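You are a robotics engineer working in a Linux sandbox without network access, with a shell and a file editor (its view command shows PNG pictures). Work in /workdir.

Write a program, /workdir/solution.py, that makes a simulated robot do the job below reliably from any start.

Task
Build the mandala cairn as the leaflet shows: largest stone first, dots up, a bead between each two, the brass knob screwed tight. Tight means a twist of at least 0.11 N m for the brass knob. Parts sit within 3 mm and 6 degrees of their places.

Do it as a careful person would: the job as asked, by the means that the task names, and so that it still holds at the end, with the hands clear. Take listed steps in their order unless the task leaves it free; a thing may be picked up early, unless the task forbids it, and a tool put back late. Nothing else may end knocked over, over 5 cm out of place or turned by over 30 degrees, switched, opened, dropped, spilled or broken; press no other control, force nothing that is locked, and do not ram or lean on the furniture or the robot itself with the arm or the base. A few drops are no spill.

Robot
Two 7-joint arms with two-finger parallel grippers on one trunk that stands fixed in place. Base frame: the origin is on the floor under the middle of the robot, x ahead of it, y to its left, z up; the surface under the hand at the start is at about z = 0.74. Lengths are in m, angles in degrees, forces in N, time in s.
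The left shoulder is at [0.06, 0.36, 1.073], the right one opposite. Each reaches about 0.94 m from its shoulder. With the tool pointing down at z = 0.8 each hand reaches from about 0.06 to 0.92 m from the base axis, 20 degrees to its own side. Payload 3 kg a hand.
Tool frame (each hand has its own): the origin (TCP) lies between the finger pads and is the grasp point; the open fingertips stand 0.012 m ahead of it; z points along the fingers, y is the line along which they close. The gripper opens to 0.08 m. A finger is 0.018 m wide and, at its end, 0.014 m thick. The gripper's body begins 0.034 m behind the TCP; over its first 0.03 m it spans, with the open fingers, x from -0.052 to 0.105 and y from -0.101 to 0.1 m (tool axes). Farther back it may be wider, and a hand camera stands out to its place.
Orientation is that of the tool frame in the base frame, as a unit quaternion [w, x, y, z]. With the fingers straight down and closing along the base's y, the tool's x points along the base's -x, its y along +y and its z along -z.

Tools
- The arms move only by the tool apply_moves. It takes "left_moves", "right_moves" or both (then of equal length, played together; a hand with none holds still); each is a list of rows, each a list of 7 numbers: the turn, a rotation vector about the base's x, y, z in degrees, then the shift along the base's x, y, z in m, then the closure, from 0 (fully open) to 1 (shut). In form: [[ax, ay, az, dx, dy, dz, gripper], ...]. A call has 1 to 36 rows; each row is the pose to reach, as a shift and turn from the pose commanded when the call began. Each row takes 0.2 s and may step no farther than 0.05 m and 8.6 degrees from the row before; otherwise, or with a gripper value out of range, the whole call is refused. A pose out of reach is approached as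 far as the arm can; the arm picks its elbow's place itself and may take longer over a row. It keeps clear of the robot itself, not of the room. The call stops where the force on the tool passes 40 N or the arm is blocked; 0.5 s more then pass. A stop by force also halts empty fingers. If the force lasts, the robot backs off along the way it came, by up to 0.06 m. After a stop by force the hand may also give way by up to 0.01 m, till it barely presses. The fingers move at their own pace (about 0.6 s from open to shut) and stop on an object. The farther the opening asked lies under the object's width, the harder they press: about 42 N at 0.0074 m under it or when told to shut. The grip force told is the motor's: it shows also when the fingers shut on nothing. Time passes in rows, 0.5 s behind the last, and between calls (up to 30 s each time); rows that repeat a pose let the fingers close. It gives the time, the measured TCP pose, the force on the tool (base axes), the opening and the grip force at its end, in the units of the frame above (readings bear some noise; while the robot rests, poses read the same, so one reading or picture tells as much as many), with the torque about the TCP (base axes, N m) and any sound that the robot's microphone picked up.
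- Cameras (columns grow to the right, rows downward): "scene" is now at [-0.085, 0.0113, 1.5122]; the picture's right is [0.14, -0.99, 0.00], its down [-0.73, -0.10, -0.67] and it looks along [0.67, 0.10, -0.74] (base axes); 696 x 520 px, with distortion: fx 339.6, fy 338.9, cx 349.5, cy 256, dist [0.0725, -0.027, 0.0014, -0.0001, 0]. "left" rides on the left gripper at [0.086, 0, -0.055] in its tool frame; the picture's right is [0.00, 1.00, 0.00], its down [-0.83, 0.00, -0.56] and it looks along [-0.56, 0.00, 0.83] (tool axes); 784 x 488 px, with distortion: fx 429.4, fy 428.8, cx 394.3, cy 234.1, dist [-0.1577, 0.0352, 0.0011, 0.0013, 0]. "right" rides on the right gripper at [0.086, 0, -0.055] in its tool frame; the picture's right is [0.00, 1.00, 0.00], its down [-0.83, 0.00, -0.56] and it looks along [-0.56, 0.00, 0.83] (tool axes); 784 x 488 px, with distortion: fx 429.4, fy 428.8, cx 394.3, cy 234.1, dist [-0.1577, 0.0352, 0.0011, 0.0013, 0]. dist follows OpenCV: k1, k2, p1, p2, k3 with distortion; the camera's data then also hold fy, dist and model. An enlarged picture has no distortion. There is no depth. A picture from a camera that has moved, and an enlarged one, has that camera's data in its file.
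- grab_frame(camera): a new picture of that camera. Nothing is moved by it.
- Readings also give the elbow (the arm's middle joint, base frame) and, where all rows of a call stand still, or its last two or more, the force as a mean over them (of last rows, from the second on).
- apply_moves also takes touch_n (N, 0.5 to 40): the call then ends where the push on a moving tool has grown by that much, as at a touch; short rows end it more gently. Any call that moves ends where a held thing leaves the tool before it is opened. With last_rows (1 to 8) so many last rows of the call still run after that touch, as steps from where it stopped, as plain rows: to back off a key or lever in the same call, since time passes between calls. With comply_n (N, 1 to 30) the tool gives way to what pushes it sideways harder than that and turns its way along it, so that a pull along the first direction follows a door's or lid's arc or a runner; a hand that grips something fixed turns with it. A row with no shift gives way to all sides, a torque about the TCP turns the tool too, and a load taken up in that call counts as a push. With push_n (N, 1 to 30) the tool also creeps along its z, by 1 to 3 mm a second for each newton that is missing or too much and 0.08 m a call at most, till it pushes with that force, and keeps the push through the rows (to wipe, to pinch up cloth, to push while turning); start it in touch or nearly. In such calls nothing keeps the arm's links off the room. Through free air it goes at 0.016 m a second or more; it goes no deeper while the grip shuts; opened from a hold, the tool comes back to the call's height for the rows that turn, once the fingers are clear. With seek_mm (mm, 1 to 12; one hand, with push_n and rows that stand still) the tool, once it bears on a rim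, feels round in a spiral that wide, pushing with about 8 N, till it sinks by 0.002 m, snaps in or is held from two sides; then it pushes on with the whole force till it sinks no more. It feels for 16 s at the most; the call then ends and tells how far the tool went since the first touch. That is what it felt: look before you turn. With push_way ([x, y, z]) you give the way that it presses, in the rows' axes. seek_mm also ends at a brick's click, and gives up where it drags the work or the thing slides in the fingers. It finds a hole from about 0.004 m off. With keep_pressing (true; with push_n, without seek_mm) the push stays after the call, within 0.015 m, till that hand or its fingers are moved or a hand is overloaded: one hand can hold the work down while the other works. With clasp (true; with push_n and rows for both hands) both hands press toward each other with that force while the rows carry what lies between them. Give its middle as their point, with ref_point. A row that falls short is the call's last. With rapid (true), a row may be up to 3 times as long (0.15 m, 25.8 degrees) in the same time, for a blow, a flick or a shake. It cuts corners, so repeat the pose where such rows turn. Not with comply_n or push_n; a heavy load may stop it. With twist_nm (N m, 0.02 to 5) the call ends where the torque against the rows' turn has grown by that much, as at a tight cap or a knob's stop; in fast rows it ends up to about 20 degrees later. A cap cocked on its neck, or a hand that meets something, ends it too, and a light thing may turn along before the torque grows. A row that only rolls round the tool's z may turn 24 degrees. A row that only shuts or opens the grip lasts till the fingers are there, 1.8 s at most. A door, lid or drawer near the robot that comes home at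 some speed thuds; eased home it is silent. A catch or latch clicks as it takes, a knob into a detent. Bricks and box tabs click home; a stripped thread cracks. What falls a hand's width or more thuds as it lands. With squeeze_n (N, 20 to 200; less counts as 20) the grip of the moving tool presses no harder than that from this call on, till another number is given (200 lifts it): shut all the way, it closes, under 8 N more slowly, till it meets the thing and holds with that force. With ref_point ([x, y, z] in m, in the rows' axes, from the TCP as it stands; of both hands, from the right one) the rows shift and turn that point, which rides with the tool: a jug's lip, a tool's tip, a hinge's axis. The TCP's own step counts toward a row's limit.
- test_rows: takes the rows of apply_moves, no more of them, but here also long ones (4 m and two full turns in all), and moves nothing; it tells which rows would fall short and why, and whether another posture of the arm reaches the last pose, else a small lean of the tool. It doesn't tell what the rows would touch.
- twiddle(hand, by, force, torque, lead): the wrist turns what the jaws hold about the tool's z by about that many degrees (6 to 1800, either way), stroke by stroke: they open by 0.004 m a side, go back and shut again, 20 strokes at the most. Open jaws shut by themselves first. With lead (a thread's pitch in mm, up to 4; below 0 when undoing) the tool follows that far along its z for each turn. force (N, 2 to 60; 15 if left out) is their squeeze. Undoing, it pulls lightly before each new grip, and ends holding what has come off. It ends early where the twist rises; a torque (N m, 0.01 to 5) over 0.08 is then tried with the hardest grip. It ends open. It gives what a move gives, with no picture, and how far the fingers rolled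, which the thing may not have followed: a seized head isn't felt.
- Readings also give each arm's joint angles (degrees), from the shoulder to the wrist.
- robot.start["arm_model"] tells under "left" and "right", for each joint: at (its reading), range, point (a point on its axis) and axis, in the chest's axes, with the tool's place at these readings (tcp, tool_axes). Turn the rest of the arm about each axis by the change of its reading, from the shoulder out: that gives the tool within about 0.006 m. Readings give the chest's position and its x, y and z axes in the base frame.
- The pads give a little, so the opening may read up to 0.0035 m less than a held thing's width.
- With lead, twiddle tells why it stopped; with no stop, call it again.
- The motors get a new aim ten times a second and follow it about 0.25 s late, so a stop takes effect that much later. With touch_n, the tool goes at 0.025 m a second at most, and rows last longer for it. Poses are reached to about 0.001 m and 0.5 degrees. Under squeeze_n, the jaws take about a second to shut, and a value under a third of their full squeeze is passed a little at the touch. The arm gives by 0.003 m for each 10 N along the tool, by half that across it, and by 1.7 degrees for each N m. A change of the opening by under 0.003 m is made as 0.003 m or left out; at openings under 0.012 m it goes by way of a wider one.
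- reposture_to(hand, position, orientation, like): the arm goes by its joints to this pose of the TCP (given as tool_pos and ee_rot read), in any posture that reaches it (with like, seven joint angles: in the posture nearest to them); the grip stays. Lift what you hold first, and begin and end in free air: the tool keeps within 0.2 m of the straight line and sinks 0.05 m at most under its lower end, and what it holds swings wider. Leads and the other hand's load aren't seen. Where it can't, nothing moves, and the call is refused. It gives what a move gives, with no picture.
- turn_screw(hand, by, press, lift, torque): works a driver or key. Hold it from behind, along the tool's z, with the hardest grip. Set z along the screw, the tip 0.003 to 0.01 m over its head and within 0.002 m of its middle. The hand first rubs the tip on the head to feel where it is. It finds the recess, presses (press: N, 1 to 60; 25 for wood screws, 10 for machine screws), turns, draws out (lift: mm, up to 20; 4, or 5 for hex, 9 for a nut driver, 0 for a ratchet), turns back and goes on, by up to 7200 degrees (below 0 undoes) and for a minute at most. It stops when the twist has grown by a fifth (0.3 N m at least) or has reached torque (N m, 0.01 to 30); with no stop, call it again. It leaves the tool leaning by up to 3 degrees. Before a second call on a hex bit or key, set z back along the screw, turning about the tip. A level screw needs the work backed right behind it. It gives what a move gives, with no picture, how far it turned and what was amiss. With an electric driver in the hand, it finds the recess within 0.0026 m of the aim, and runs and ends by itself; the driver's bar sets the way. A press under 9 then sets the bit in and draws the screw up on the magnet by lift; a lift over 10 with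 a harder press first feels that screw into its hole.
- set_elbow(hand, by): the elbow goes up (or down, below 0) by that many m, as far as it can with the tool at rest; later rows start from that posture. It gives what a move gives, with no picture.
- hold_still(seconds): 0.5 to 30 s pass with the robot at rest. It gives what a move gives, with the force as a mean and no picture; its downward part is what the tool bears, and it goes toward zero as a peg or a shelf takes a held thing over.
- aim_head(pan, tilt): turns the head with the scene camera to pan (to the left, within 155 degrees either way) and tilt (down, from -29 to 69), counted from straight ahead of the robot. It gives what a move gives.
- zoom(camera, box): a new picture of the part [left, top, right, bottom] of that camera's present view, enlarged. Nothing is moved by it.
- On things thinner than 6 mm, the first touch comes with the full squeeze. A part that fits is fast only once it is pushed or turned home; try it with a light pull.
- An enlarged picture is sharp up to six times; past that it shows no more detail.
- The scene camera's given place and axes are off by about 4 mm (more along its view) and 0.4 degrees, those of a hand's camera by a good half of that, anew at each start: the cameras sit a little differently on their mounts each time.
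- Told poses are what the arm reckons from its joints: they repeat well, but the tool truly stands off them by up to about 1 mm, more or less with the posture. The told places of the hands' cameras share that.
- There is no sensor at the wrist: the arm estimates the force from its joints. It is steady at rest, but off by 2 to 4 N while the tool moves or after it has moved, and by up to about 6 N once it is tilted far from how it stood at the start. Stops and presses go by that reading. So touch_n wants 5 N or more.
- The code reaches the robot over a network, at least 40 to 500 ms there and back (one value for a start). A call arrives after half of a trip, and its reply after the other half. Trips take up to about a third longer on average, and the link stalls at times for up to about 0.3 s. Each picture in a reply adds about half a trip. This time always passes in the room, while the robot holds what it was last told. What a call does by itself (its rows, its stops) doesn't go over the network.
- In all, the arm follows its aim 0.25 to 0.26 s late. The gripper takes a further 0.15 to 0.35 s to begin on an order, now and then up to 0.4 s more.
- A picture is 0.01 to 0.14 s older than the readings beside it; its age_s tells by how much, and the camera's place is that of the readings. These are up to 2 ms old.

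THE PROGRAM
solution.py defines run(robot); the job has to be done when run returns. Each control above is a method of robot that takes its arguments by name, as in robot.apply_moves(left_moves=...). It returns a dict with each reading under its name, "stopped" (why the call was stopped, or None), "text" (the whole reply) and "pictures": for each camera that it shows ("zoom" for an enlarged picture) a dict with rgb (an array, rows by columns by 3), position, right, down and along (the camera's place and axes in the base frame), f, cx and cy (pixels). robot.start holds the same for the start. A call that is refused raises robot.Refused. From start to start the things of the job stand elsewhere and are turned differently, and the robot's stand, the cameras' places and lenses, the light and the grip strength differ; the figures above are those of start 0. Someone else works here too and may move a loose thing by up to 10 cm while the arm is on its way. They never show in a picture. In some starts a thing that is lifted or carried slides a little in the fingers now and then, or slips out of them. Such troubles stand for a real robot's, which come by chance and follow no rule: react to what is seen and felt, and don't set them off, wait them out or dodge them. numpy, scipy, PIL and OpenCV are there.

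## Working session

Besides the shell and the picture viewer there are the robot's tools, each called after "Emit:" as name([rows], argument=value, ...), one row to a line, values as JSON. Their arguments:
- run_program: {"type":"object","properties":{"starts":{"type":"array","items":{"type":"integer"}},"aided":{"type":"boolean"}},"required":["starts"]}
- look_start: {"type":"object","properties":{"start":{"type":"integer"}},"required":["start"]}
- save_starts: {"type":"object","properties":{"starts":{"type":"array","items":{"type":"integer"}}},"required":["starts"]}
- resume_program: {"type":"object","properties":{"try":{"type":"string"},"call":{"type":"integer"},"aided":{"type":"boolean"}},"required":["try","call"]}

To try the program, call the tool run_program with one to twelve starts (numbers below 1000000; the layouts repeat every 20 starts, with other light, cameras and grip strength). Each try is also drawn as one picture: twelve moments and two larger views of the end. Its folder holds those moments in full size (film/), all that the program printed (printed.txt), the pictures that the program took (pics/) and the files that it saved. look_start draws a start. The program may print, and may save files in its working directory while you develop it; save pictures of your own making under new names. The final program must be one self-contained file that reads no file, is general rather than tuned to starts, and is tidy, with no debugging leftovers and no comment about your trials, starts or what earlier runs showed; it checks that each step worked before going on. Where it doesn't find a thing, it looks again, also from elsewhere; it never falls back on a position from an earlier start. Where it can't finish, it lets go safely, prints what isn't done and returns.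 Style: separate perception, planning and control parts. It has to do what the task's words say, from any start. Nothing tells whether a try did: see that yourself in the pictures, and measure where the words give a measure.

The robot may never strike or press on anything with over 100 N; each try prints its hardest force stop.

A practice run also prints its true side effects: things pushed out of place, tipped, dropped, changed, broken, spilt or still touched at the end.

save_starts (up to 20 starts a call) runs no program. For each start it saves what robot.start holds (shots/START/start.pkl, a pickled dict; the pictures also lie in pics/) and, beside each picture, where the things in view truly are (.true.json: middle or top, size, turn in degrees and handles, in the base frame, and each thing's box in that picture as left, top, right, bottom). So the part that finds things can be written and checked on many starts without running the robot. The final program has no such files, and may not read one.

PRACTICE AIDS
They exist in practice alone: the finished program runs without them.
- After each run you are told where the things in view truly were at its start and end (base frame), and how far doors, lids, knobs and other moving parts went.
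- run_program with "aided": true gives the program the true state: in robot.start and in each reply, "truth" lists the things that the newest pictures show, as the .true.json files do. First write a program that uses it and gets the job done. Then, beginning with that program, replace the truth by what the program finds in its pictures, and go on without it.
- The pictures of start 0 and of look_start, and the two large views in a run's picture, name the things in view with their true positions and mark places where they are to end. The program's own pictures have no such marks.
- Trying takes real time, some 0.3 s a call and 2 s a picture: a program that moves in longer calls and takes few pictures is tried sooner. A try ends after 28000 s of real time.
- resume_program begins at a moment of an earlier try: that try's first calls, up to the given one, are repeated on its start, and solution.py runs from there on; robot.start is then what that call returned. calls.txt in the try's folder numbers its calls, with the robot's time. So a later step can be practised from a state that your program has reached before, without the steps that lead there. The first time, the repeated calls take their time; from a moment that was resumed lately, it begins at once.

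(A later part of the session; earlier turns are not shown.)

```bash
cd /workdir; cat src/p3_find.py src/p4_plan.py
```

```text
# ======================================================================================
# Perception: finding things on the work board
# ======================================================================================

# Log ratios red/green and blue/green of each colour, less those of the wood it lies on.
HUES = {"red": (1.28, 0.3), "purple": (0.49, 1.23), "blue": (-0.38, 0.49), "teal": (-1.57, 0.26),
        "brass": (0.28, -1.7), "grey": (-0.1, 0.22)}


def oval(half_length, half_width, yaw, radius):
    """A square mask of the given radius, in cells, with an ellipse in its middle."""
    cells = np.stack(np.mgrid[-radius:radius + 1, -radius:radius + 1], -1) @ turn(UP, yaw)[:2, :2]
    return (np.hypot(cells[..., 0] / half_length, cells[..., 1] / half_width) <= 1).astype(np.float32)


class TopView:
    """A view spread out on a level plane, with its tones counted from those of the wood."""

    def __init__(self, view, middle, half, step):
        self.step = step
        ticks = [np.arange(-h, h, step) for h in half]
        self.points = middle + np.stack(np.meshgrid(*ticks, [0.0], indexing="ij"), -1)[:, :, 0]
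        pixels = view.project(self.points)
        self.seen = view.shows(pixels)
        blur = blur_for(0.5 * step * view.scale(middle))
        self.tones = cv2.remap(view.tones(blur), pixels.astype(np.float32), None, cv2.INTER_LINEAR)
        if self.seen.any():
            self.tones -= np.median(self.tones[self.seen], axis=0)

    def cells(self, length):
        return max(int(round(length / self.step)), 1)

    def likeness(self, colour):
        """For each cell, from 0 to 1: how much it looks like that colour."""
        red, blue = HUES[colour]
        full = np.hypot(red, blue)
        along, across = (self.tones[..., 1:] @ way / full for way in ((red, blue), (-blue, red)))
        like = np.clip(along / (0.25 * full) - 0.8, 0, 1) * (np.abs(across) < 0.05 + 0.5 * along)
        return (like * (along < 3 * full) * self.seen).astype(np.float32)

    def peaks(self, score, count, apart, least):
        """The cells where the score is highest, so far apart."""
        score, found = score.copy(), []
        while len(found) < count and score.max() > least:
            found.append(np.unravel_index(np.argmax(score), score.shape))
            cv2.circle(score, (int(found[-1][1]), int(found[-1][0])), self.cells(apart), 0, -1)
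        return found

    def blobs(self, shape, count):
        """Likely poses of the shape: patches of its size whose border has its colour."""
        like = self.likeness(shape.colour)
        a, b, rim = shape.length / 2 / self.step, shape.width / 2 / self.step, 0.008 / self.step
        radius = int(a + 3 * rim)
        yaws, scores = range(0, 1 if shape.is_round else 180, 15), []
        for yaw in yaws:
            inside = oval(a, b, yaw, radius) - oval(0.65 * a, 0.65 * b, yaw, radius)
            around = oval(a + 2.5 * rim, b + 2.5 * rim, yaw, radius) - oval(a + rim, b + rim, yaw, radius)
            scores.append(cv2.filter2D(like, -1, inside / inside.sum() - around / around.sum(),
                                       borderType=cv2.BORDER_CONSTANT))
        scores = np.array(scores)
        return [Pose(self.points[at], turn(UP, yaws[np.argmax(scores[:, at[0], at[1]])]))
                for at in self.peaks(scores.max(0), count, shape.length, 0.4)]

    def round_about(self, values, radius):
        """For twelve directions: the value that each cell has beside it at this distance."""
        shifts = np.round(ring(radius, radius, 0, 12)[:, :2] / self.step).astype(int)
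        return np.array([np.roll(values, tuple(shift), (0, 1)) for shift in shifts])

    def holes(self, shape, count, bare):
        """Likely places of a bead: a dark spot in a ring of wood that is unpainted over this width."""
        light = cv2.GaussianBlur(self.tones[..., 0], (0, 0), 1.2 * MM / self.step)
        painted = np.max([self.likeness(colour) for colour in HUES], axis=0) > 0.8
        painted = cv2.blur(painted.astype(np.float32), (self.cells(bare),) * 2) > 0.3
        wall = self.round_about(np.where(painted | ~self.seen, -9, light), 7 * MM)
        depth = np.sort(wall, axis=0)[1] - light
        return [Pose(self.points[at]) for at in self.peaks(depth * self.seen, count, shape.width, 0.5)]

    def lumps(self, shape, count):
        """Likely places of a bead on its side: wood on wood, with an outline all the way round."""
        tones = cv2.GaussianBlur(self.tones, (0, 0), 1 * MM / self.step)
        wood = (np.linalg.norm(tones[..., 1:], axis=-1) < 0.17) & self.seen
        within, beside = (self.round_about(wood, radius * MM).mean(0) for radius in (6, 24))
        rings = [self.round_about(tones[..., 0], radius * MM) for radius in (6, 9.5, 13)]
        weakest = np.sort(np.abs(np.diff(rings, axis=0)).max(0), axis=0)[:4].mean(0)
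        score = weakest * (within > 0.8) * (beside > 0.6) * (tones[..., 0] > -0.6)
        return [Pose(self.points[at]) for at in self.peaks(score, count, shape.width, 0.06)]

    def paper(self):
        """Cells that show white paper, and how far inside its outline each lies."""
        paper = (self.likeness("grey") > 0.5).astype(np.uint8)
        for work, length in ((cv2.MORPH_OPEN, 0.008), (cv2.MORPH_CLOSE, 0.03)):
            paper = cv2.morphologyEx(paper, work, np.ones((self.cells(length),) * 2, np.uint8))
        inside = cv2.distanceTransform(paper | ~self.seen, cv2.DIST_L2, 3) * self.step
        return self.points[paper > 0], inside[paper > 0]


def settle(shape, pose, views, reach, turns=(0,)):
    """Fit a shape that rests on a level surface, from a pose that may be off by reach."""
    step = max(reach / 6, 1 * MM)
    turns = (0,) if shape.is_round and pose.tilt < 45 else turns
    tried = [search(shape, Pose(pose.p, turn(UP, by) @ pose.R), views, [reach, reach, 0], step)
             for by in turns]
    pose = max(tried, key=lambda found: found[1])[0]
    return fit(shape, pose, views, [0.004, 0.004, 0.0007, 0, 0, 8], max(1.5 * step, 2.5 * MM))


def find_foot(view, board_z):
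    """The foot's pose, if the view shows it anywhere within the arms' reach."""
    top = TopView(view, np.array([0.6, 0.0, board_z + FOOT.height / 2]), (0.35, 0.5), 4 * MM)
    found = [settle(FOOT, pose, [view], 0.012, (-8, 0, 8)) for pose in top.blobs(FOOT, 2)]
    return next((pose for pose, support in found if support > 0.8), None)


def sightings(view, shape, middle, half, bare=0.03):
    """Whatever looks like this shape on the level ground round middle, best first."""
    if shape is BEAD:
        top = TopView(view, middle + UP * shape.height * 0.8, half, 1.5 * MM)
        return [Part(shape, *settle(shape, pose.shifted(-UP * shape.height * 0.3), [view], 0.002))
                for pose in top.holes(shape, 4, bare)]
    top = TopView(view, middle + UP * shape.height / 2, half, 2 * MM)
    parts = [Part(shape, *settle(shape, pose, [view], 0.008, (-8, 0, 8))) for pose in top.blobs(shape, 2)]
    return sorted(parts, key=lambda part: -part.support)


def lies_flat(part):
    """Whether a sighting bears out that the part lies flat; of a bead, the hole shows it."""
    return part.shape is BEAD or part.support > 0.65


def shows_dots(view, shape, pose):
    """Whether the face that a stone turns upward is the painted one."""
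    rings = [ring(share * shape.length / 2, share * shape.width / 2, shape.height / 2, 40)
             for share in np.linspace(0.35, 0.7, 8)]
    pixels = view.project(pose.apply(rings))
    tones = cv2.remap(view.tones(1.0), pixels.astype(np.float32), None, cv2.INTER_LINEAR)
    steps = np.linalg.norm(tones - np.roll(tones, 1, axis=1), axis=-1)[view.shows(pixels)]
    return np.count_nonzero(steps > 0.08) >= 0.2 * len(steps)


def rests(shape, yaw):
    """The ways in which a part can come to lie; for a stone, leave aside which face is up."""
    if shape.is_round:
        on_its_side = [turn(level(way), 90) for way in range(0, 360, 30)]
        return [np.eye(3), *on_its_side] + [UPSIDE_DOWN] * (shape is KNOB)
    flat = [turn(UP, yaw + by) for by in (0, -15, 15)]
    return flat + [turn(level(way), 25) @ flat[0] for way in range(0, 360, 60)]


def find_fallen(views, shape, rough):
    """A part near this rough pose, on whatever it lies and whichever way up, from two close views."""
    tried = []
    for axes in rests(shape, rough.yaw):
        for rise in np.linspace(-0.012, 0.012, 5):
            pose = Pose(rough.p + UP * rise, axes)
            pose, _ = search(shape, pose, views, [0.016, 0.016, 0.003], shape.width / 16)
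            pose, _ = fit(shape, pose, views, [0.004] * 3 + [10] * 3, 3.5 * MM)
            tried.append((pose, np.mean(supports(shape, pose, views, 3.5 * MM))))
        if shape is BEAD and max(support for _, support in tried) > 0.8:
            break
    pose, support = max(tried, key=lambda found: found[1] - 0.03 * (found[0].tilt > 8))
    if support < 0.65:
        return None
    if shape.is_round or all(shows_dots(view, shape, pose) for view in views):
        return pose
    return Pose(pose.p, pose.R @ UPSIDE_DOWN)


def find_suspects(view, site, side, shape):
    """Wherever a fallen part may lie: round the cairn, or on its level tops."""
    clear, middle, half = view.without(site.above(0)), site.base + [0, 0.25 * side, 0], (0.26, 0.3)
    found = sightings(clear, shape, middle, half)
    if shape is BEAD:
        top = TopView(clear.without([Part(FOOT, site.foot).body()]), middle + UP * 0.011, half, 1.5 * MM)
        found += [Part(shape, pose, 0.0) for pose in top.lumps(shape, 2)]
    for ground in [Part(FOOT, site.foot), *site.stack()[::2]]:
        over = view.without(site.above(ground.top[2]))
        found += [part for part in sightings(over, shape, ground.top, (0.13, 0.13), 0.004)
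                  if ground.lies_under(part.pose.p)]
    return found


def find_leaflet(view, middle, half):
    """Points on the leaflet's face, which leans back from its lower edge."""
    points, inside = TopView(view, middle, half, 4 * MM).paper()
    return points + np.outer(np.minimum(2.5 * inside, 0.3), UP)


def note_side(view, site, side):
    """Enter in the site what the view shows on this side of the rod."""
    middle, clear = site.base + [-0.02, 0.22 * side, 0], view.without(site.above(0))
    site.loose[side] = [part for shape in site.wanted()
                        for part in sightings(clear, shape, middle, (0.17, 0.24))[:CAIRN.count(shape)]]
    site.leaflet[side] = find_leaflet(clear, site.base + [0.2, 0.18 * side, 0], (0.1, 0.24))


def refit_foot(views, site, reach):
    """The foot as the views show it, if it stands within reach of where it did."""
    foot, support = settle(FOOT, site.foot, [view.without(site.above(0)) for view in views], reach)
    return foot if support > 0.5 else None


def find_tip(views, tip):
    """The top of the rod, if close pictures show it near the place where it is expected.

    The search goes patch by patch, since a stone's dots outscore the rod in a wide one.
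    """
    for shift in [np.zeros(3), *ring(0.007, 0.007, 0, 6), *ring(0.013, 0.013, 0, 11)]:
        pose = Pose(tip + shift - UP * ROD_END.height / 2)
        pose, _ = search(ROD_END, pose, views, [0.004, 0.004, 0.004], 1.3 * MM)
        pose, _ = fit(ROD_END, pose, views, [0.003] * 3 + [0] * 3)
        if min(supports(ROD_END, pose, views)) > 0.65:
            return pose.p + UP * ROD_END.height / 2
    return None


def find_held(view, tool, shape, expected):
    """A part between the fingers, which may have slid and turned from where it is expected."""
    doubt = [0.003] * 3 + [4, 4, 0 if shape.is_round else 4]
    tried = []
    for twist in (0,) if shape.is_round else (0, -8, 8):
        for pitch in (0, -14, 14):
            pose = Pose(expected.p, turn(UP, twist) @ turn(tool.R[:, 1], pitch) @ expected.R)
            pose, score = search(shape, pose, [view], [0.009, 0.001, 0.009], 1 * MM, tool.R)
            tried.append((score - 0.002 * abs(pitch), pose))
    sight = expected.p - view.camera.p
    stayed = max((fit(shape, expected.shifted(share * sight), [view], doubt, 3.5 * MM)
                  for share in (0, -0.02, 0.02)), key=lambda found: found[1])
    slid = fit(shape, max(tried, key=lambda found: found[0])[1], [view], doubt, 3.5 * MM)
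    return slid if slid[1] > stayed[1] + 0.03 else stayed


def find_seated(view, shape, seat):
    """A part on the rod at about this seat; it is free to stand higher and to be turned."""
    tried = [search(shape, Pose(seat.p, turn(UP, twist) @ seat.R), [view], [0.001, 0.001, 0.003], 1 * MM)
             for twist in ((0,) if shape.is_round else range(-30, 31, 6))]
    pose = max(tried, key=lambda found: found[1])[0]
    return fit(shape, pose, [view], [0.001, 0.001, 0.002, 0, 0, 0 if shape.is_round else 6])


# ======================================================================================
# Planning: paths, viewpoints and grips
# ======================================================================================

SHOULDER = np.array([0.06, 0.36, 1.073])        # the left one
ARM_SPAN = (0.21, 0.705)        # from the shoulder to the wrist, with the elbow not quite at its ends
WRIST = (0.088, 0.207)          # beside the tool's axis and behind the TCP
ELBOW_UP = [0, 0, 0, 128, 0, 53, 0]             # joint angles with the arm in an upright plane
FULL_OPENING = 0.08
FINGERTIP = 0.012               # ahead of the TCP
PALM = 0.034                    # behind the TCP
BODY = (-0.055, 0.108)          # along the tool's x, from the back of the hand to its camera
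GRIP_HEIGHT = 0.016             # of the TCP over the underside of a part
LOOK_HEIGHT = 0.045             # over the grip, for the last look at a part

# Tightening the knob drags the upper stones clockwise, so they are laid ahead by as much.
HEAD_START = {"teal": 1.0, "purple": 2.4, "red": 5.2}


def facing(yaw, lean=0.0):
    """The tool's axes with the fingers down. At yaw 0 the camera is on the robot's side.

    A lean turns the hand about the line along which the fingers close, and raises the camera.
    """
    return turn(UP, yaw) @ np.diag([-1.0, 1.0, -1.0]) @ turn((0, 1, 0), lean)


def wrist_yaw(axes, side):
    """The yaw of these tool axes, counted within the range that this arm's wrist covers."""
    return wrap(heading(axes[:, 1]) - 90 + 40 * side) - 40 * side


def in_reach(site, side, tool):
    """Whether this arm gets to the pose, without leaning out toward what stands beside the table.

    The wrist bends back only a little, so fingers that point away from the shoulder need distance.
    """
    wrist = tool.apply([0, 0, -WRIST[1]])
    x, y, z = wrist - SHOULDER * [1, side, 1]
    out = np.hypot(x, y) - WRIST[0]
    nearest = max(ARM_SPAN[0], 0.6 * level(heading((x, y))) @ tool.R[:, 2])
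    leans_out = side * (wrist - site.base)[1] > 0.33 and side * (wrist - tool.p)[1] > 0.02
    return out > nearest and np.hypot(out, z) < ARM_SPAN[1] and not leans_out


def within_wrist_range(axes, side):
    return abs(wrist_yaw(axes, side) + 70 * side) <= 140


def at_height(pose, z):
    return pose.shifted(UP * (z - pose.p[2]))


def aloft(site, tool):
    """This pose at the height where the hand carries a part clear of everything on the board."""
    return at_height(tool, site.tip[2] + 0.05 + 0.04 * np.hypot(*tool.R[:2, 2]))


def turned_about(pose, point, degrees):
    spin = turn(UP, degrees)
    return Pose(point + spin @ (pose.p - point), spin @ pose.R)


def angle_between(one, other):
    return float(np.degrees(Rotation.from_matrix(one.R @ other.R.T).magnitude()))


def path(start, goal, side, stride):
    """Poses on the straight way, both ends included, with the wrist turning the way that it can."""
    yaws = [wrist_yaw(pose.R, side) for pose in (start, goal)]
    leans = [Rotation.from_matrix(facing(yaw).T @ pose.R) for yaw, pose in zip(yaws, (start, goal))]
    lean = (leans[0].inv() * leans[1]).as_rotvec()
    turning = abs(yaws[1] - yaws[0]) + np.degrees(np.linalg.norm(lean))
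    steps = int(np.ceil(max(np.linalg.norm(goal.p - start.p) / stride, turning / 8.4, 1)))
    return [Pose(start.p + t * (goal.p - start.p), facing(yaws[0] + t * (yaws[1] - yaws[0]))
                 @ (leans[0] * Rotation.from_rotvec(t * lean)).as_matrix())
            for t in np.linspace(0, 1, steps + 1)]


def way_over(site, side, goal):
    """The poses aloft that lead over the goal. The wrist turns before it leans, to stay in reach."""
    upright = aloft(site, Pose(goal.p, facing(min(wrist_yaw(goal.R, side) * side, 60) * side)))
    if angle_between(upright, goal) > 30 and in_reach(site, side, upright):
        return [upright, aloft(site, goal)]
    return [aloft(site, goal)]


def post(site, side):
    """Where a hand waits, clear of the other one, with its half of the board in view."""
    return Pose(site.base + [-0.13, 0.3 * side, 0.27], facing(0))


def lookouts(site, side):
    """Further places to look from, for a part that is hidden or has strayed."""
    return [Pose(site.base + [x, y * side, 0.3], facing(yaw * side))
            for x, y, yaw in ((-0.02, 0.22, -50), (-0.22, 0.1, 0), (-0.03, 0.42, 0))]


def work_axes(site, side):
    """The tool's axes over the rod: the camera on the arm's own side, along the foot."""
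    return facing(-90 * side + wrap(site.foot.yaw + 90 * side, 180))


def rod_viewpoints(site, side):
    """Two poses from which the camera sees the rod's tip past a part in the fingers.

    They lie beyond the rod, so for a far rod the camera is swung round to its far side.
    """
    for swing in range(0, 106, 15):
        axes = turn(UP, -swing * side) @ work_axes(site, side)
        poses = [Pose(site.tip + axes @ [-0.05, y, -0.05], axes) for y in (-0.045 * side, 0.045 * side)]
        if all(in_reach(site, side, pose) for pose in poses):
            break
    return poses


def part_viewpoints(site, side, point):
    """Two poses from which the camera sees a fallen part, if can be from the shoulder's side."""
    for swing in (0, -50, -100, -150):
        axes = facing(heading(point - SHOULDER * [1, side, 1]) + swing * side)
        poses = [aloft(site, Pose(point + axes @ [0.08, y, 0], axes)) for y in (-0.06, 0.06)]
        if within_wrist_range(axes, side) and all(in_reach(site, side, pose) for pose in poses):
            return poses
    return []


def stack_viewpoint(site, side):
    axes = work_axes(site, side)
    return Pose(site.tip + axes @ [0.035, 0, -0.05], axes)


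def tool_for(site, side, load, underside_z):
    """The tool pose that holds its load level, in line with the rod and turned like the foot."""
    middle = np.append(site.tip[:2], underside_z + load.shape.height / 2)
    yaw = site.foot.yaw + HEAD_START.get(load.shape.colour, 0)
    choices = [Pose(middle, turn(UP, yaw + half_turn)) @ load.pose.inverse() for half_turn in (0, 180)]
    return min(choices, key=lambda tool: abs(wrist_yaw(tool.R, side) + 90 * side))


def turn_wanted(seat, pose):
    """How far a part in this pose has yet to be turned about the rod."""
    if seat.shape.is_round:
        return 0.0
    return wrap(seat.pose.yaw + HEAD_START.get(seat.shape.colour, 0) - pose.yaw, 180)


def in_line(seat, pose):
    return pose is not None and abs(turn_wanted(seat, pose)) < 3


def body_depth(axes):
    """How far under the TCP the hand's body reaches when it leans like this."""
    return -min(axes[2] @ [x, 0, -PALM] for x in BODY)


def clearance(tool, opening, obstacles):
    """The least room beside the hand while it comes straight down to this pose."""
    x, y, z = tool.inverse().apply(obstacles).T
    # fingertips, shanks, palm and camera mount: from x to x, half width along y, foremost z
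    boxes = ((-0.009, 0.009, opening / 2 + 0.014, FINGERTIP), (-0.011, 0.011, opening / 2 + 0.028, -0.014),
             (-0.032, 0.032, 0.102, -PALM), (*BODY, 0.045, -PALM))
    room = 1.0
    for back, front, half_width, foremost in boxes:
        beside = np.maximum(np.maximum(back - x, x - front), np.abs(y) - half_width)
        room = min(room, beside[z < foremost + 0.003].min(initial=1.0))
    return room


def righting(load, side):
    """The tool's axes at which a held part is set down most nearly upright, and its tilt then.

    A stone that is stood on its end must lean well over, so that it settles on its underside.
    """
    ways = [(30, 0), (30, -25), (100, 45), (100, 65 if load.shape.is_round else 85)]
    tilts = [(Pose(np.zeros(3), facing(0, lean)) @ load.pose).tilt for _, lean in ways]
    if load.shape is BEAD:      # either end may be up
        tilts = [abs(wrap(tilt, 180)) for tilt in tilts]
    best = int(np.argmin(np.maximum(tilts, 24))) if load.shape.is_round or min(tilts) < 77 else 0
    return facing(ways[best][0] * side, ways[best][1]), tilts[best]


@dataclass
class Grip:
    tool: Pose
    lean: float
    opening: float
    width: float


def grips_on(part):
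    """Grips from above, all round the part and at several leans, each with what speaks against it."""
    shape = part.shape
    along = part.pose.R[:, 2 if shape.is_round else 0]
    for lean in (0, -25, -40, -50):
        place = part.pose.p + UP * (GRIP_HEIGHT - shape.height / 2 - 0.003 * np.sin(np.radians(lean)))
        for turned in range(0, 360, 15):
            axes = facing(heading(along) + turned, lean)
            slant = np.degrees(np.arcsin(min(abs(along @ axes[:, 1]), 1)))
            width = np.ptp(part.body() @ axes[:, 1])
            for opening in np.minimum([width + 0.024, width + 0.012], FULL_OPENING):
                if opening - width >= 0.007:
                    cost = 0.06 * slant + 0.02 * abs(lean) + 40 * (0.024 - opening + width)
                    yield cost, Grip(Pose(place, axes), lean, opening, width)


def plan_grip(site, side, part, liked_yaw):
    """The best grip for which there is room: straight down and across a stone, if that will do."""
    obstacles, choices = site.obstacles(part), []
    for cost, grip in grips_on(part):
        tool = grip.tool
        if not (within_wrist_range(tool.R, side) and tool.p[2] - body_depth(tool.R) > site.base[2] + 0.002
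                and in_reach(site, side, tool) and in_reach(site, side, aloft(site, tool))):
            continue
        room = clearance(tool, grip.opening, obstacles)
        if room > -0.002:
            tilt = righting(Part(part.shape, tool.inverse() @ part.pose), side)[1]
            cost += 400 * max(0.007 - room, 0) + 0.05 * tilt + abs(wrist_yaw(tool.R, side) - liked_yaw) / 200
            choices.append((cost, grip))
    return min(choices, key=lambda choice: choice[0])[1] if choices else None


def plan_release(site, side, load, obstacles):
    """Where the hand sets a fallen part down: a place on the board with room for both."""
    axes = righting(load, side)[0]
    height = max(-np.min(load.body() @ axes[2]) - 0.002, body_depth(axes) + 0.003)

    def merit(tool):
        round_load = np.linalg.norm((obstacles - tool.p)[:, :2], axis=1).min() - load.shape.length / 2
        for_hand = min(clearance(tool, FULL_OPENING, obstacles), round_load, 0.004)
        return in_reach(site, side, tool), for_hand, min(round_load, 0.07)

    spots = ((-0.11, 0.05), (-0.11, 0.12), (-0.05, 0.15), (0.05, 0.15), (-0.05, 0.25), (0.05, 0.25))
    return max((Pose(site.base + [x, y * side, height], axes) for x, y in spots), key=merit)


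def plan_pinch(side, stone):
    """A grip across a threaded stone, with the hand leaning so that it clears the rod's tip.

    A hand that lies nearly level takes a stone at its middle, but the foot leaves no room for
    that at the lowest one.
    """
    yaw = -90 * side + wrap(stone.pose.yaw + 90 * side, 180)
    if stone.shape is CAIRN[0]:
        return Pose(stone.pose.p + UP * 0.008 - level(yaw) * 0.028, facing(yaw, -40))
    return Pose(stone.pose.p + UP * 0.006 - level(yaw) * 0.008, facing(yaw + 180, 70))
```

```bash
cd /workdir; cat src/p5_arm.py; cat dev/stress.py dev/again.py
```

```text
# ======================================================================================
# Control: the arms
# ======================================================================================

def debug(link, *what):  # DEBUG
    open("debug.txt", "a").write(f"{link.readings['time']:6.1f} " + " ".join(map(str, what)) + "\n")  # DEBUG
class Trouble(Exception):
    """A step did not work. It can be tried again."""


class Slipped(Trouble):
    """The part has left the fingers."""


class Link:
    """The robot's controls and its latest readings."""

    def __init__(self, robot):
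        self.robot, self.readings = robot, robot.start

    def call(self, control, **arguments):
        reply = getattr(self.robot, control)(**arguments)
        [debug(self, line) for line in reply["text"].splitlines() if "sound" in line.lower() or "heard" in line.lower()]  # DEBUG
        reply.get("stopped") and "as much as was asked" not in reply["stopped"] and "twist" not in reply["stopped"] and debug(self, "STOPPED", reply["stopped"][:150])  # DEBUG
        if "left_tool_pos" in reply:
            self.readings = reply
            [debug(self, "ELBOW OUT", h, control, f"{side * reply[h + '_elbow'][1] - 0.36:.3f}", reply[h + "_joint angles"], reply[h + "_tool_pos"]) for h, side in (("left", 1), ("right", -1)) if side * reply[h + "_elbow"][1] > 0.405 and control in ("apply_moves", "reposture_to")]  # DEBUG
        return reply

    def play(self, paths, **options):
        """Move arms along their paths together. Tells why they stopped short, if they did."""
        length = max(map(len, paths.values()))
        for first in range(0, length - 1, 20):
            rows = {f"{arm.name}_moves": [arm.row(poses[min(first, len(poses) - 1)],
                                                  poses[min(step, len(poses) - 1)])
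                                          for step in range(first + 1, min(first + 21, length + 1))]
                    for arm, poses in paths.items()}
            stopped = self.call("apply_moves", **rows, **options)["stopped"]
            if stopped:
                return stopped
        return None


class Arm:
    """One arm with its gripper and camera."""

    def __init__(self, link, side):
        self.link, self.side = link, side
        self.name = "left" if side == LEFT else "right"
        self.lens = View(link.readings["pictures"][self.name])
        self.correction = None
        self.closure = 0.0
        self.load = None            # the part in the fingers, with its pose in the tool's frame

    def reading(self, name):
        return self.link.readings[f"{self.name}_{name}"]

    @property
    def tool(self):
        w, x, y, z = self.reading("ee_rot")
        return Pose(np.array(self.reading("tool_pos")), Rotation.from_quat([x, y, z, w]).as_matrix())

    @property
    def gap(self):
        return self.reading("finger_gap")

    def row(self, start, pose):
        turning = Rotation.from_matrix(pose.R @ start.R.T).as_rotvec(degrees=True)
        return [float(value) for value in (*turning, *(pose.p - start.p), self.closure)]

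    def check_load(self, stopped=None):
        if self.load and ("left the tool" in (stopped or "") or self.gap < 0.6 * self.load.shape.width):
            name, self.load = self.load.shape.name, None
            raise Slipped(f"the {name} slipped out of the fingers")

    def advance(self, goal, stride=0.04, start=None, **options):
        """Move toward the goal; a touch may end the move before it."""
        stopped = self.link.play({self: path(start or self.tool, goal, self.side, stride)}, **options)
        self.check_load(stopped)
        return stopped

    def is_at(self, goal):
        return np.linalg.norm(self.tool.p - goal.p) < 0.004 and angle_between(self.tool, goal) < 3

    def move(self, goal, stride=0.04, start=None):
        """Go to the goal through free air."""
        stopped = self.advance(goal, stride, start)
        if not stopped and not self.is_at(goal):
            stopped = self.advance(goal, stride)
        if stopped or not self.is_at(goal):
            raise Trouble(f"the {self.name} hand did not get to {np.round(goal.p, 3)}: {stopped}")

    def rise(self, site):
        """Go straight up, till the hand is clear of everything on the board."""
        goal = aloft(site, self.tool)
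        if self.tool.p[2] < goal.p[2] - 0.01:
            self.move(goal)

    def unwind(self, goal):
        """Go to the goal by the joints if the shoulder is swung in or the upper arm is twisted.

        On the straight way the elbow would then swing out, toward what stands beside the robot.
        """
        swing, _, twist = self.reading("joint angles")[:3]
        debug(self.link, self.name, "joints", self.reading("joint angles"), self.reading("elbow"))  # DEBUG
        if abs(swing) > 55 or abs(twist) > 25:
            self.advance(at_height(self.tool, max(self.tool.p[2], goal.p[2])))
            x, y, z, w = Rotation.from_matrix(goal.R).as_quat().tolist()
            self.link.call("reposture_to", hand=self.name, position=goal.p.tolist(),
                           orientation=[w, x, y, z], like=ELBOW_UP)
            debug(self.link, self.name, "UNWOUND", self.reading("joint angles"), self.reading("elbow"), self.link.readings["stopped"])  # DEBUG

    def come_down(self, site, goal, touch):
        """Go to the goal from above, the last stretch slowly. Tells how far over it a touch came."""
        if np.linalg.norm((goal.p - self.tool.p)[:2]) > 0.015 or angle_between(goal, self.tool) > 20:
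            self.rise(site)
            for pose in way_over(site, self.side, goal):
                self.move(pose)
        self.move(goal.shifted(UP * 0.03))
        self.advance(goal, 0.005, touch_n=touch)
        return self.tool.p[2] - goal.p[2]

    def stay(self, rows, **options):
        self.check_load(self.link.play({self: [self.tool] * rows}, **options))

    def set_opening(self, opening):
        """The fingers go to this opening during the next move."""
        self.closure = float(np.clip(1 - opening / FULL_OPENING, 0, 1))

    def shut(self, squeeze):
        self.closure = 1.0
        self.stay(5, squeeze_n=squeeze)

    def let_go(self, spare=0.024):
        self.load = None
        self.set_opening(self.gap + spare)
        self.stay(4)

    def twist(self, degrees, torque):
        """Turn what stands between the fingers clockwise. Tells whether the torque was reached."""
        reply = self.link.call("twiddle", hand=self.name, by=degrees, force=25, torque=torque,
                               lead=THREAD_PITCH)
        debug(self.link, "twiddle", degrees, torque, reply["stopped"], "|", " ".join(line for line in reply["text"].splitlines() if not line.startswith(("left_", "right_", "chest", "head"))), self.tool.p)  # DEBUG
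        self.set_opening(self.gap)
        return "twist" in (reply["stopped"] or "")

    def picture(self, box=None):
        if box is None:
            return self.link.call("grab_frame", camera=self.name)["pictures"][self.name]
        return self.link.call("zoom", camera=self.name, box=box)["pictures"]["zoom"]

    def calibrate(self, pictures):
        correction, support = camera_correction(pictures, self.gap)
        if support > 0.5:
            self.correction = correction

    def view_of(self, picture):
        return without_fingers(View(picture, self.correction), self.gap)

    def look(self):
        return self.view_of(self.picture())

    def look_closely(self, points, margin):
        """An enlarged view of these points and so much round them."""
        self.lens.camera = self.tool @ CAMERA_IN_TOOL
        pixels, size = self.lens.project(points), self.lens.size
        border = margin * self.lens.scale(points.mean(0))
        low, high = np.maximum(pixels.min(0) - border, 0), np.minimum(pixels.max(0) + border, size)
        half = size / 2 * np.clip(np.max((high - low) / size), 0.18, 1)
        middle = np.clip((low + high) / 2, half, size - half)
        return self.view_of(self.picture([int(edge) for edge in (*(middle - half), *(middle + half))]))


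def fine_play(self, paths, **options):
    n = 20 if options else 4
    length = max(map(len, paths.values()))
    for first in range(0, length - 1, n):
        rows = {f"{arm.name}_moves": [arm.row(poses[min(first, len(poses) - 1)], poses[min(step, len(poses) - 1)])
                                      for step in range(first + 1, min(first + n + 1, length + 1))]
                for arm, poses in paths.items()}
        stopped = self.call("apply_moves", **rows, **options)["stopped"]
        if stopped:
            if "blocked" in stopped:
                print("BLOCKED", stopped)
            return stopped
    return None


Link.play = fine_play


class Test(Builder):
    def get_bearings(self):
        super().get_bearings()
        self.rng = np.random.default_rng(int(abs(self.site.foot.p[0] * 1e6)))
        self.spoilt = set()

    def add_part(self):
        n, site = self.site.threaded, self.site
        shape = CAIRN[n]
        try:
            if shape is KNOB or (shape is not BEAD and self.rng.random() < 0.25):
                self.say("SPOIL flip")
                part = next(self.laid_out(shape))
                fake = Part(shape, Pose(part.pose.p, part.pose.R @ UPSIDE_DOWN))
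                grip = plan_grip(site, self.arm.side, fake, -60 * self.arm.side)
                if grip:
                    self.lay_right(fake, grip)
        except Trouble as t:
            self.say(t)
            self.put_back()
        super().add_part()

    def thread(self, seat):
        n, site, arm = self.site.threaded, self.site, self.arm
        if n not in self.spoilt:
            self.spoilt.add(n)
            if seat.shape is BEAD:
                self.say("SPOIL bead beside the foot")
                way = level(90 * arm.side + self.rng.uniform(-60, 60))
                radius = 1 / np.hypot(way[0] / 0.055, way[1] / 0.08) + self.rng.choice([-0.014, 0.014])
                arm.move(Pose(site.tip + way * radius + UP * 0.05, work_axes(site, arm.side)))
                arm.advance(at_height(arm.tool, 0.89), 0.01)
                arm.let_go()
                raise Slipped("dropped on purpose")
            if self.rng.random() < 0.6:
                by = self.rng.choice([-12, -7, 7, 12])
                self.say(f"MISTURN {by}")
                seat = Part(seat.shape, Pose(seat.pose.p, turn(UP, by) @ seat.pose.R))
        super().thread(seat)

    def tighten_knob(self):
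        raise GiveUp("enough")


Builder = Test


def run(robot):
    pictures = {}
    for camera in ("scene", "left", "right"):
        reply = robot.grab_frame(camera=camera)
        pictures.update(reply["pictures"])
    readings = dict(robot.hold_still(seconds=0.5))
    readings["pictures"] = pictures
    robot.start = readings
    builder = Builder(robot)
    truth = robot.grab_frame(camera="scene")["truth"]
    foot = [x for x in truth if "cairn foot" in x["name"]][0]
    builder.site = site = Site(Pose(np.array([*foot["centre"][:2], 0.763]), turn(UP, foot["yaw"])), threaded=5)
    builder.go_to_posts()
    for arm in builder.arms.values():
        arm.calibrate([arm.picture()])
    builder.measure_foot()
    global ATTEMPTS
    ATTEMPTS = 5
    try:
        builder.add_part()
    except GiveUp as e:
        print(e)
    builder.go_to_posts()
```

```bash
cd /workdir; cat src/p6_build.py
```

```text
# ======================================================================================
# Control: the job, step by step
# ======================================================================================

ATTEMPTS = 12                   # for each part
TIGHT = 0.11                    # N m on the knob
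ASKEW = 6                       # a stone that ends turned by more is out of its place


class GiveUp(Exception):
    """The job cannot be finished."""


class Builder:
    def __init__(self, robot):
        self.link = Link(robot)
        self.arms = {side: Arm(self.link, side) for side in (LEFT, RIGHT)}
        self.arm = self.arms[LEFT]  # the one at work; the other waits at its post
        self.site = None
        self.taken_at = None        # the tool's pose where the present load was picked up
        self.undone = []            # steps that had to be passed over

    def say(self, text):
        print(f"{self.link.readings['time']:6.1f} s  {text}")
        debug(self.link, "##", text)  # DEBUG

    # ---------------------------------------------------------------- looking round

    def find_foot_from_head(self, first=None):
        """Look for the foot with the head's camera, turning the head until it shows."""
        board_z = self.site.base[2] if self.site else BOARD_GUESS
        foot = find_foot(View(first), board_z) if first else None
        for pan, tilt in ((0, 48), (20, 48), (-20, 48), (0, 62)):
            if foot:
                break
            self.link.call("aim_head", pan=pan, tilt=tilt)
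            foot = find_foot(View(self.link.call("grab_frame", camera="scene")["pictures"]["scene"]), board_z)
        return foot

    def spread_arms(self):
        """Take both hands back and outward, so that they hide nothing from the head."""
        self.link.play({arm: path(arm.tool, Pose(np.array([0.4, 0.42 * side, 1.05]), facing(0)), side, 0.04)
                        for side, arm in self.arms.items()})

    def go_to_posts(self):
        posts = {arm: post(self.site, side) for side, arm in self.arms.items()}
        for arm, goal in posts.items():
            arm.rise(self.site)
            if not arm.load:
                arm.set_opening(FULL_OPENING)
            arm.unwind(goal)
        away = {arm: path(arm.tool, goal, arm.side, 0.04) for arm, goal in posts.items() if not arm.is_at(goal)}
        stopped = self.link.play(away) if away else None
        self.arm.check_load(stopped)
        if stopped:
            raise Trouble(f"the hands did not get to their posts: {stopped}")

    def work_with(self, arm):
        if arm is not self.arm:
            self.go_to_posts()
            self.arm = arm

    def get_bearings(self):
        """Find the foot, calibrate the hands' cameras, and measure the rod."""
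        start = self.link.readings["pictures"]
        foot = self.find_foot_from_head(start["scene"])
        if not foot:
            self.spread_arms()
            foot = self.find_foot_from_head()
        if not foot:
            raise GiveUp("the cairn's foot is not to be seen")
        site = self.site = Site(foot)
        self.go_to_posts()
        views = {}
        for side, arm in self.arms.items():
            picture = arm.picture()
            arm.calibrate([start[arm.name], picture])
            views[side] = arm.view_of(picture)
        site.foot = refit_foot(views.values(), site, 0.024) or foot
        for side, view in views.items():
            note_side(view, site, side)
        self.measure_foot()

    def find_foot_again(self):
        self.say("the foot is not where it was")
        self.go_to_posts()
        foot = self.find_foot_from_head()
        if not foot:
            raise Trouble("the cairn's foot is not to be seen")
        self.site.foot = foot
        self.go_to_posts()
        self.site.foot = refit_foot([arm.look() for arm in self.arms.values()], self.site, 0.024) or foot

    def measure_rod(self):
        """Measure the rod's tip from two sides, with the camera of the hand that is to work on it."""
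        arm, site = self.arm, self.site
        for _ in range(3):
            views = []
            for viewpoint in rod_viewpoints(site, arm.side):
                arm.move(viewpoint)
                views.append(arm.look_closely(site.tip - UP * np.array([[0], [0.016]]), 0.016))
            tip = find_tip(views, site.tip)
            debug(self.link, f"rod {tip if tip is None else np.round(tip, 4)}")  # DEBUG
            if tip is not None:
                site.foot = site.foot.shifted(tip - site.tip)
                return
            self.find_foot_again()
        raise Trouble("the rod's tip is not to be seen")

    def measure_foot(self):
        """Measure where the rod stands and, from above, how the foot is turned."""
        site = self.site
        self.measure_rod()
        from_above = refit_foot([self.look_at_stack()], site, 0.005) or site.foot
        debug(self.link, f"foot {np.round(site.foot.p, 4)} {site.foot.yaw:.1f} close {from_above.yaw:.1f}")  # DEBUG
        site.foot = Pose(site.foot.p, from_above.R)

    def look_at_stack(self):
        self.arm.rise(self.site)
        self.arm.move(stack_viewpoint(self.site, self.arm.side))
        return self.arm.look()

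    def see_on_rod(self, seat):
        """The pose of a part that belongs at this seat, if it shows there."""
        view = self.look_at_stack().without([] if seat.shape is KNOB else [self.site.rod(seat.top[2])])
        pose, support = find_seated(view, seat.shape, seat.pose)
        debug(self.link, f"seated {seat.shape.name} {np.round((pose.p - seat.pose.p) * 1000, 1)} yaw {wrap(pose.yaw - seat.pose.yaw, 180):.1f} support {support:.2f}")  # DEBUG
        return pose if support > 0.68 else None

    # ---------------------------------------------------------------- finding a part

    def survey(self, arm):
        """Look at this arm's half of the board from its post."""
        self.go_to_posts()
        view = arm.look()
        if not refit_foot([view], self.site, 0.005):
            self.find_foot_again()
            view = arm.look()
        note_side(view, self.site, arm.side)
        return view

    def laid_out(self, shape):
        """The parts of this shape that lie flat on the board. The arm on their side is put to work."""
        def known(arm):
            return [part for part in self.site.loose[arm.side] if part.shape is shape and lies_flat(part)]

        for arm in sorted(self.arms.values(), key=lambda arm: (not known(arm), arm is not self.arm)):
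            self.survey(arm)
            self.work_with(arm)
            yield from known(arm)

    def suspects(self, shape):
        """Every place where such a part may lie, as seen from the posts and then from elsewhere.

        One on the cairn comes first, for the next stone would shut it in.
        """
        def rank(found):
            arm, part = found
            _, y, z = part.pose.p - site.base
            return part.support + 0.5 * (z > FOOT.height) + y * arm.side

        site = self.site
        seen = [(arm, part) for side, arm in self.arms.items()
                for part in find_suspects(self.survey(arm), site, side, shape)]
        debug(self.link, "suspects", *[f"{rank((a, p)):.2f} {a.name} {np.round(p.pose.p, 3)}" for a, p in seen])  # DEBUG
        for arm, part in sorted(seen, key=rank, reverse=True):
            self.work_with(arm)
            yield part
        for side, arm in self.arms.items():
            self.work_with(arm)
            for lookout in lookouts(site, side):
                arm.move(lookout)
                yield from find_suspects(arm.look(), site, side, shape)

    def examined(self, shape):
        """The parts of this shape, wherever and however they lie, each after two close looks."""
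        site = self.site
        for rough in self.suspects(shape):
            views = []
            for viewpoint in part_viewpoints(site, self.arm.side, rough.pose.p):
                self.arm.move(viewpoint)
                views.append(self.arm.look_closely(rough.body(), 0.025).without(site.above(rough.pose.p[2])))
            pose = find_fallen(views, shape, rough.pose) if views else None
            debug(self.link, "examined", np.round(rough.pose.p, 3), pose and f"{np.round(pose.p, 4)} tilt {pose.tilt:.0f} way {heading(pose.R[:, 2]):.0f}")  # DEBUG
            if pose and np.linalg.norm((pose.p - site.base)[:2]) > 0.01:
                yield site.on_board(Part(shape, pose)) or Part(shape, pose)

    def choose(self, shape, attempt):
        """A part and a grip on it. After a mishap the search is closer and other grips are liked."""
        for part in self.examined(shape) if attempt else self.laid_out(shape):
            side = self.arm.side
            grip = plan_grip(self.site, side, part, (-60, -60, 10, -130)[attempt % 4] * side)
            debug(self.link, f"take {shape.name} {np.round(part.pose.p, 3)} {part.pose.yaw:.0f} with {self.arm.name}", grip and f"yaw {wrist_yaw(grip.tool.R, side):.0f} lean {grip.lean} opening {grip.opening:.3f} width {grip.width:.3f} room {clearance(grip.tool, grip.opening, self.site.obstacles(part)):.3f}")  # DEBUG
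            if grip:
                return part, grip
        raise Trouble(f"no {shape.name} is to be seen where a hand can take it")

    # ---------------------------------------------------------------- picking up and setting down

    def look_at(self, part):
        """A last, close look at a part on the board before the hand goes down to it."""
        view, shape = self.arm.look(), part.shape
        middle = np.append(part.pose.p[:2], self.site.base[2])
        near = [seen for seen in sightings(view, shape, middle, (0.09, 0.09))
                if lies_flat(seen) and np.linalg.norm(seen.pose.p - part.pose.p) < 0.012]
        if not near:
            raise Trouble(f"the {shape.name} does not lie as it was seen")
        if not shape.is_round and not shows_dots(view, shape, near[0].pose):
            raise Trouble(f"the {shape.name} shows no dots")
        return near[0]

    def grasp(self, part, grip):
        arm, shape = self.arm, part.shape
        arm.set_opening(grip.opening)
        if arm.come_down(self.site, grip.tool, 10) > 0.006:
            raise Trouble(f"the fingers met something over the {shape.name}")
        arm.shut(40)
        self.taken_at = arm.tool
        arm.load = Part(shape, grip.tool.inverse() @ part.pose)
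        if not shape.width - 0.005 < arm.gap < grip.width + 0.003:
            raise Trouble(f"the fingers did not shut on the {shape.name} as they should")
        arm.rise(self.site)

    def pick_up(self, part, grip):
        """Take a part that lies flat on the board."""
        self.arm.set_opening(grip.opening)
        self.arm.move(aloft(self.site, grip.tool))
        self.arm.move(grip.tool.shifted(UP * LOOK_HEIGHT))
        seen = self.look_at(part)
        twist = 0 if part.shape.is_round else wrap(seen.pose.yaw - part.pose.yaw, 180)
        tool = turned_about(grip.tool, part.pose.p, twist).shifted(seen.pose.p - part.pose.p)
        if part.shape.is_round:
            seen = Part(part.shape, Pose(seen.pose.p, turn(UP, tool.yaw)))
        self.grasp(seen, replace(grip, tool=tool))

    def lay_right(self, part, grip):
        """Take a part that lies awkwardly, and set it down in a free place more nearly upright."""
        self.say(f"the {part.shape.name} has to be laid right first")
        arm = self.arm
        self.grasp(part, grip)
        release = plan_release(self.site, arm.side, arm.load, self.site.obstacles(part))
        arm.come_down(self.site, release, 8)
        debug(self.link, "release", np.round(release.p, 3), np.round(release.R[:, 2], 2), f"tilt {(release @ arm.load.pose).tilt:.0f} short {arm.tool.p[2] - release.p[2]:.4f}", arm.reading("joint angles"))  # DEBUG
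        arm.let_go()
        arm.move(arm.tool.shifted(-0.05 * arm.tool.R[:, 2]), 0.015)
        arm.rise(self.site)

    def put_back(self):
        """Set a load down where it was picked up, and leave the hand open and aloft."""
        arm = self.arm
        try:
            if arm.load and np.linalg.norm(arm.tool.p - self.taken_at.p) > 0.01:
                arm.come_down(self.site, self.taken_at.shifted(-UP * 0.002), 6)
        except Slipped as trouble:
            self.say(trouble)
        arm.let_go()
        arm.rise(self.site)

    # ---------------------------------------------------------------- threading

    def measure_load(self):
        """See how the part lies in the fingers. Returns the tool's pose at that look."""
        arm, shape = self.arm, self.arm.load.shape
        view = arm.look_closely(arm.tool.apply(arm.load.body()), 0.012)
        tool = tool_of(view)
        pose, support = find_held(view, tool, shape, tool @ arm.load.pose)
        arm.check_load()
        debug(self.link, f"held {shape.name} {np.round(tool.inverse().apply(pose.p) * 1000, 1)} at {np.round(pose.p, 4)} yaw {wrap(pose.yaw - tool.yaw, 180):.1f} abs {wrap(pose.yaw - self.site.foot.yaw, 180):.1f} tilt {pose.tilt:.1f} support {support:.2f} gap {arm.gap}")  # DEBUG
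        if support < 0.45:
            raise Trouble(f"the {shape.name} does not show between the fingers")
        arm.load = Part(shape, tool.inverse() @ pose)
        return tool

    def over_rod(self, underside_z):
        return tool_for(self.site, self.arm.side, self.arm.load, underside_z)

    def line_up(self, doubtful):
        """Bring the part's hole just over the rod's tip. In doubt, the rod is measured anew."""
        arm = self.arm
        if not doubtful:
            arm.move(self.over_rod(self.site.tip[2] + 0.018))
            view = arm.look().without([arm.tool.apply(arm.load.body(1.2))])
            doubtful = not refit_foot([view], self.site, 0.005)
            debug(self.link, "foot support", settle(FOOT, self.site.foot, [view.without(self.site.above(0))], 0.005)[1])  # DEBUG
        if doubtful:
            arm.rise(self.site)
            self.measure_rod()
            arm.move(self.over_rod(self.site.tip[2] + 0.018))
        for _ in range(3):
            tool = self.measure_load()
            if (tool @ arm.load.pose).tilt > 25:
                raise Trouble(f"the {arm.load.shape.name} hangs askew in the fingers")
            goal = self.over_rod(self.site.tip[2] + 0.003)
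            arm.move(goal, 0.01, start=tool)
            if np.linalg.norm((goal.p - tool.p)[:2]) < 0.002 and angle_between(goal, tool) < 4:
                break

    def slide_on(self, underside_z):
        """Lower the part over the rod, giving way sideways, as far as the palm allows."""
        arm = self.arm
        for caught in range(4):
            self.line_up(doubtful=caught > 0)
            lowest = max(self.over_rod(underside_z).p[2], self.site.tip[2] - PALM + 0.003)
            arm.advance(at_height(arm.tool, lowest), 0.0035, touch_n=12, comply_n=3)
            debug(self.link, f"in {np.round(arm.tool.p, 4)} short {arm.tool.p[2] - lowest:.4f} F {arm.reading('wrist_force')}")  # DEBUG
            if lowest + 0.003 < arm.tool.p[2] < self.over_rod(self.site.tip[2] - 0.01).p[2]:
                self.say(f"the {arm.load.shape.name} sits on the shoulder where the thread ends")
                arm.stay(2, push_n=5, seek_mm=2)
                debug(self.link, f"sought {np.round(arm.tool.p, 4)} short {arm.tool.p[2] - lowest:.4f}", self.link.readings["stopped"])  # DEBUG
                arm.advance(at_height(arm.tool, max(arm.tool.p[2], lowest)))
            if arm.tool.p[2] < lowest + 0.003:
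                return
            self.say(f"the {arm.load.shape.name} caught on the rod")
        raise Trouble(f"the {arm.load.shape.name} does not go onto the rod")

    def thread(self, seat):
        """Thread a stone or a bead, turn it like the foot and let it slide to its seat."""
        arm, shape = self.arm, seat.shape
        self.slide_on(seat.pose.p[2] - shape.height / 2 + 0.001)
        tool = self.measure_load()
        held = tool @ arm.load.pose
        if np.linalg.norm((held.p - seat.pose.p)[:2]) > 0.007:
            raise Trouble(f"the {shape.name} is not round the rod")
        twist = turn_wanted(seat, held)
        if abs(twist) > 0.8:
            arm.advance(turned_about(tool, held.p, twist), start=tool)
        arm.let_go()

    def turn_on_rod(self, seat, pose):
        """Take hold of a threaded stone that lies in this pose, and turn it into line."""
        arm = self.arm
        arm.set_opening(seat.shape.width + 0.016)
        pinch = plan_pinch(arm.side, Part(seat.shape, Pose(seat.pose.p, pose.R)))
        if not in_reach(self.site, arm.side, pinch) or arm.come_down(self.site, pinch, 8) > 0.004:
            raise Trouble(f"the fingers do not get round the {seat.shape.name}")
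        arm.shut(20)
        debug(self.link, "pinch", np.round(arm.tool.p - seat.pose.p, 4), arm.gap, arm.reading("wrist_force"), arm.reading("joint angles"))  # DEBUG
        arm.advance(turned_about(arm.tool, seat.pose.p, turn_wanted(seat, pose)).shifted(UP * 0.001))
        arm.let_go(0.016)

    def square_up(self, pose):
        """See to it that the newest stone, last seen in this pose, lies in line with the foot."""
        site, name = self.site, CAIRN[self.site.threaded].name
        for _ in range(3):
            if in_line(site.next_place(), pose):
                return
            self.say(f"the {name} does not show in line with the foot")
            try:
                if pose:
                    self.turn_on_rod(site.next_place(), pose)
            except Trouble as trouble:
                self.say(trouble)
            self.go_to_posts()
            self.measure_foot()
            pose = self.see_on_rod(site.next_place())
        if not in_line(site.next_place(), pose):
            self.undone.append(f"turning the {name} into line")

    # ---------------------------------------------------------------- the knob

    def start_knob(self):
        """Set the knob on the rod's end and give it a first quarter turn under a light push."""
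        arm = self.arm
        for caught in range(4):
            self.line_up(doubtful=caught > 0)
            arm.advance(at_height(arm.tool, self.over_rod(self.site.tip[2] - 0.009).p[2]),
                        0.0015, touch_n=7, comply_n=3)
            knob = arm.tool @ arm.load.pose
            debug(self.link, f"knob in {np.round(arm.tool.p, 4)} depth {self.site.tip[2] - knob.p[2] + KNOB.height / 2:.4f} F {arm.reading('wrist_force')}")  # DEBUG
            if knob.p[2] - KNOB.height / 2 < self.site.tip[2] - 0.0035:
                break
            self.say("the knob caught on the rod")
        else:
            raise Trouble("the knob does not go onto the rod")
        arm.stay(4, push_n=6)
        tool = arm.tool
        poses = [turned_about(tool, (tool @ arm.load.pose).p, by) for by in np.linspace(0, -90, 12)]
        arm.check_load(self.link.play({arm: poses}, push_n=6))
        arm.let_go(0.014)

    def reach_round_knob(self, room):
        """Centre the open fingers on the knob, their tips this far over the top stone."""
        arm, stone_top = self.arm, self.site.seat(len(CAIRN) - 2).top
        goal = Pose(stone_top + UP * (FINGERTIP + room), facing(wrist_yaw(arm.tool.R, arm.side)))
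        if np.linalg.norm((goal.p - arm.tool.p)[:2]) > 0.005:
            arm.move(aloft(self.site, goal))
        arm.move(goal, 0.015)

    def tighten_knob(self):
        """Run the knob down lightly, then twist it well past the torque that counts as tight.

        A weak grip may slip before the last twist is reached; the one before it is the proof.
        """
        arm = self.arm
        for _ in range(12):
            self.reach_round_knob(0.008)
            if arm.twist(720, 0.06):
                self.reach_round_knob(0.004)
                if arm.twist(60, 1.4 * TIGHT) or arm.twist(30, 1.15 * TIGHT):
                    arm.twist(30, 2 * TIGHT)
                    return
        raise GiveUp("the knob does not get tight")

    # ---------------------------------------------------------------- the whole job

    def add_part(self):
        """Fetch the next part and put it on the rod, beginning anew whenever a step fails."""
        shape = CAIRN[self.site.threaded]
        for attempt in range(ATTEMPTS):
            try:
                part, grip = self.choose(shape, attempt)
                if grip.lean or not self.site.on_board(part):
                    self.lay_right(part, grip)
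                    continue
                self.measure_rod()
                self.pick_up(part, grip)
                if shape is KNOB:
                    self.start_knob()
                else:
                    self.thread(self.site.next_place())
            except Trouble as trouble:
                self.say(trouble)
                self.put_back()
                if not isinstance(trouble, Slipped):
                    continue
            pose = self.see_on_rod(self.site.next_place())
            if not pose and shape is not KNOB:
                self.measure_rod()
                pose = self.see_on_rod(self.site.next_place())
            if pose:
                self.square_up(pose)
                self.site.threaded += 1
                self.say(f"the {shape.name} is on the rod")
                return
            self.say(f"the {shape.name} is not on the rod")
        raise GiveUp(f"the {shape.name} could not be put on the rod")

    def check_top(self):
        """See that the knob is down, and that tightening it has left the top stone in line."""
        stone, knob = self.site.stack()[-2:]
        if not self.see_on_rod(knob):
            raise GiveUp("the knob resists turning, but it does not show down on the top stone")
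        pose, support = find_seated(self.arm.look().without([knob.body(1.1)]), stone.shape, stone.pose)
        debug(self.link, f"top yaw {wrap(pose.yaw - stone.pose.yaw, 180):.1f} support {support:.2f} foot {self.site.foot.yaw:.1f}")  # DEBUG
        if support > 0.68 and abs(wrap(pose.yaw - stone.pose.yaw, 180)) > ASKEW:
            self.undone.append(f"keeping the {stone.shape.name} in line")

    def build(self):
        self.get_bearings()
        while self.site.threaded < len(CAIRN):
            self.add_part()
        self.tighten_knob()
        self.check_top()
        self.go_to_posts()
        self.say("the cairn is built and the knob is tight")
        if self.undone:
            self.say(f"not done: {', '.join(self.undone)}")

    def give_up(self, reason):
        loose = CAIRN[self.site.threaded:] if self.site else CAIRN
        self.undone += [f"adding the {shape.name}" for shape in loose] + ["tightening the knob"]
        self.say(f"giving up: {reason}; not done: {', '.join(self.undone)}")
        if self.site:
            self.put_back()
            self.go_to_posts()


def run(robot):
    builder = Builder(robot)
    try:
        builder.build()
    except (GiveUp, Trouble, robot.Refused) as reason:
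        try:
            builder.give_up(reason)
        except (Trouble, robot.Refused) as trouble:
            builder.say(f"the hands could not be taken clear: {trouble}")
```

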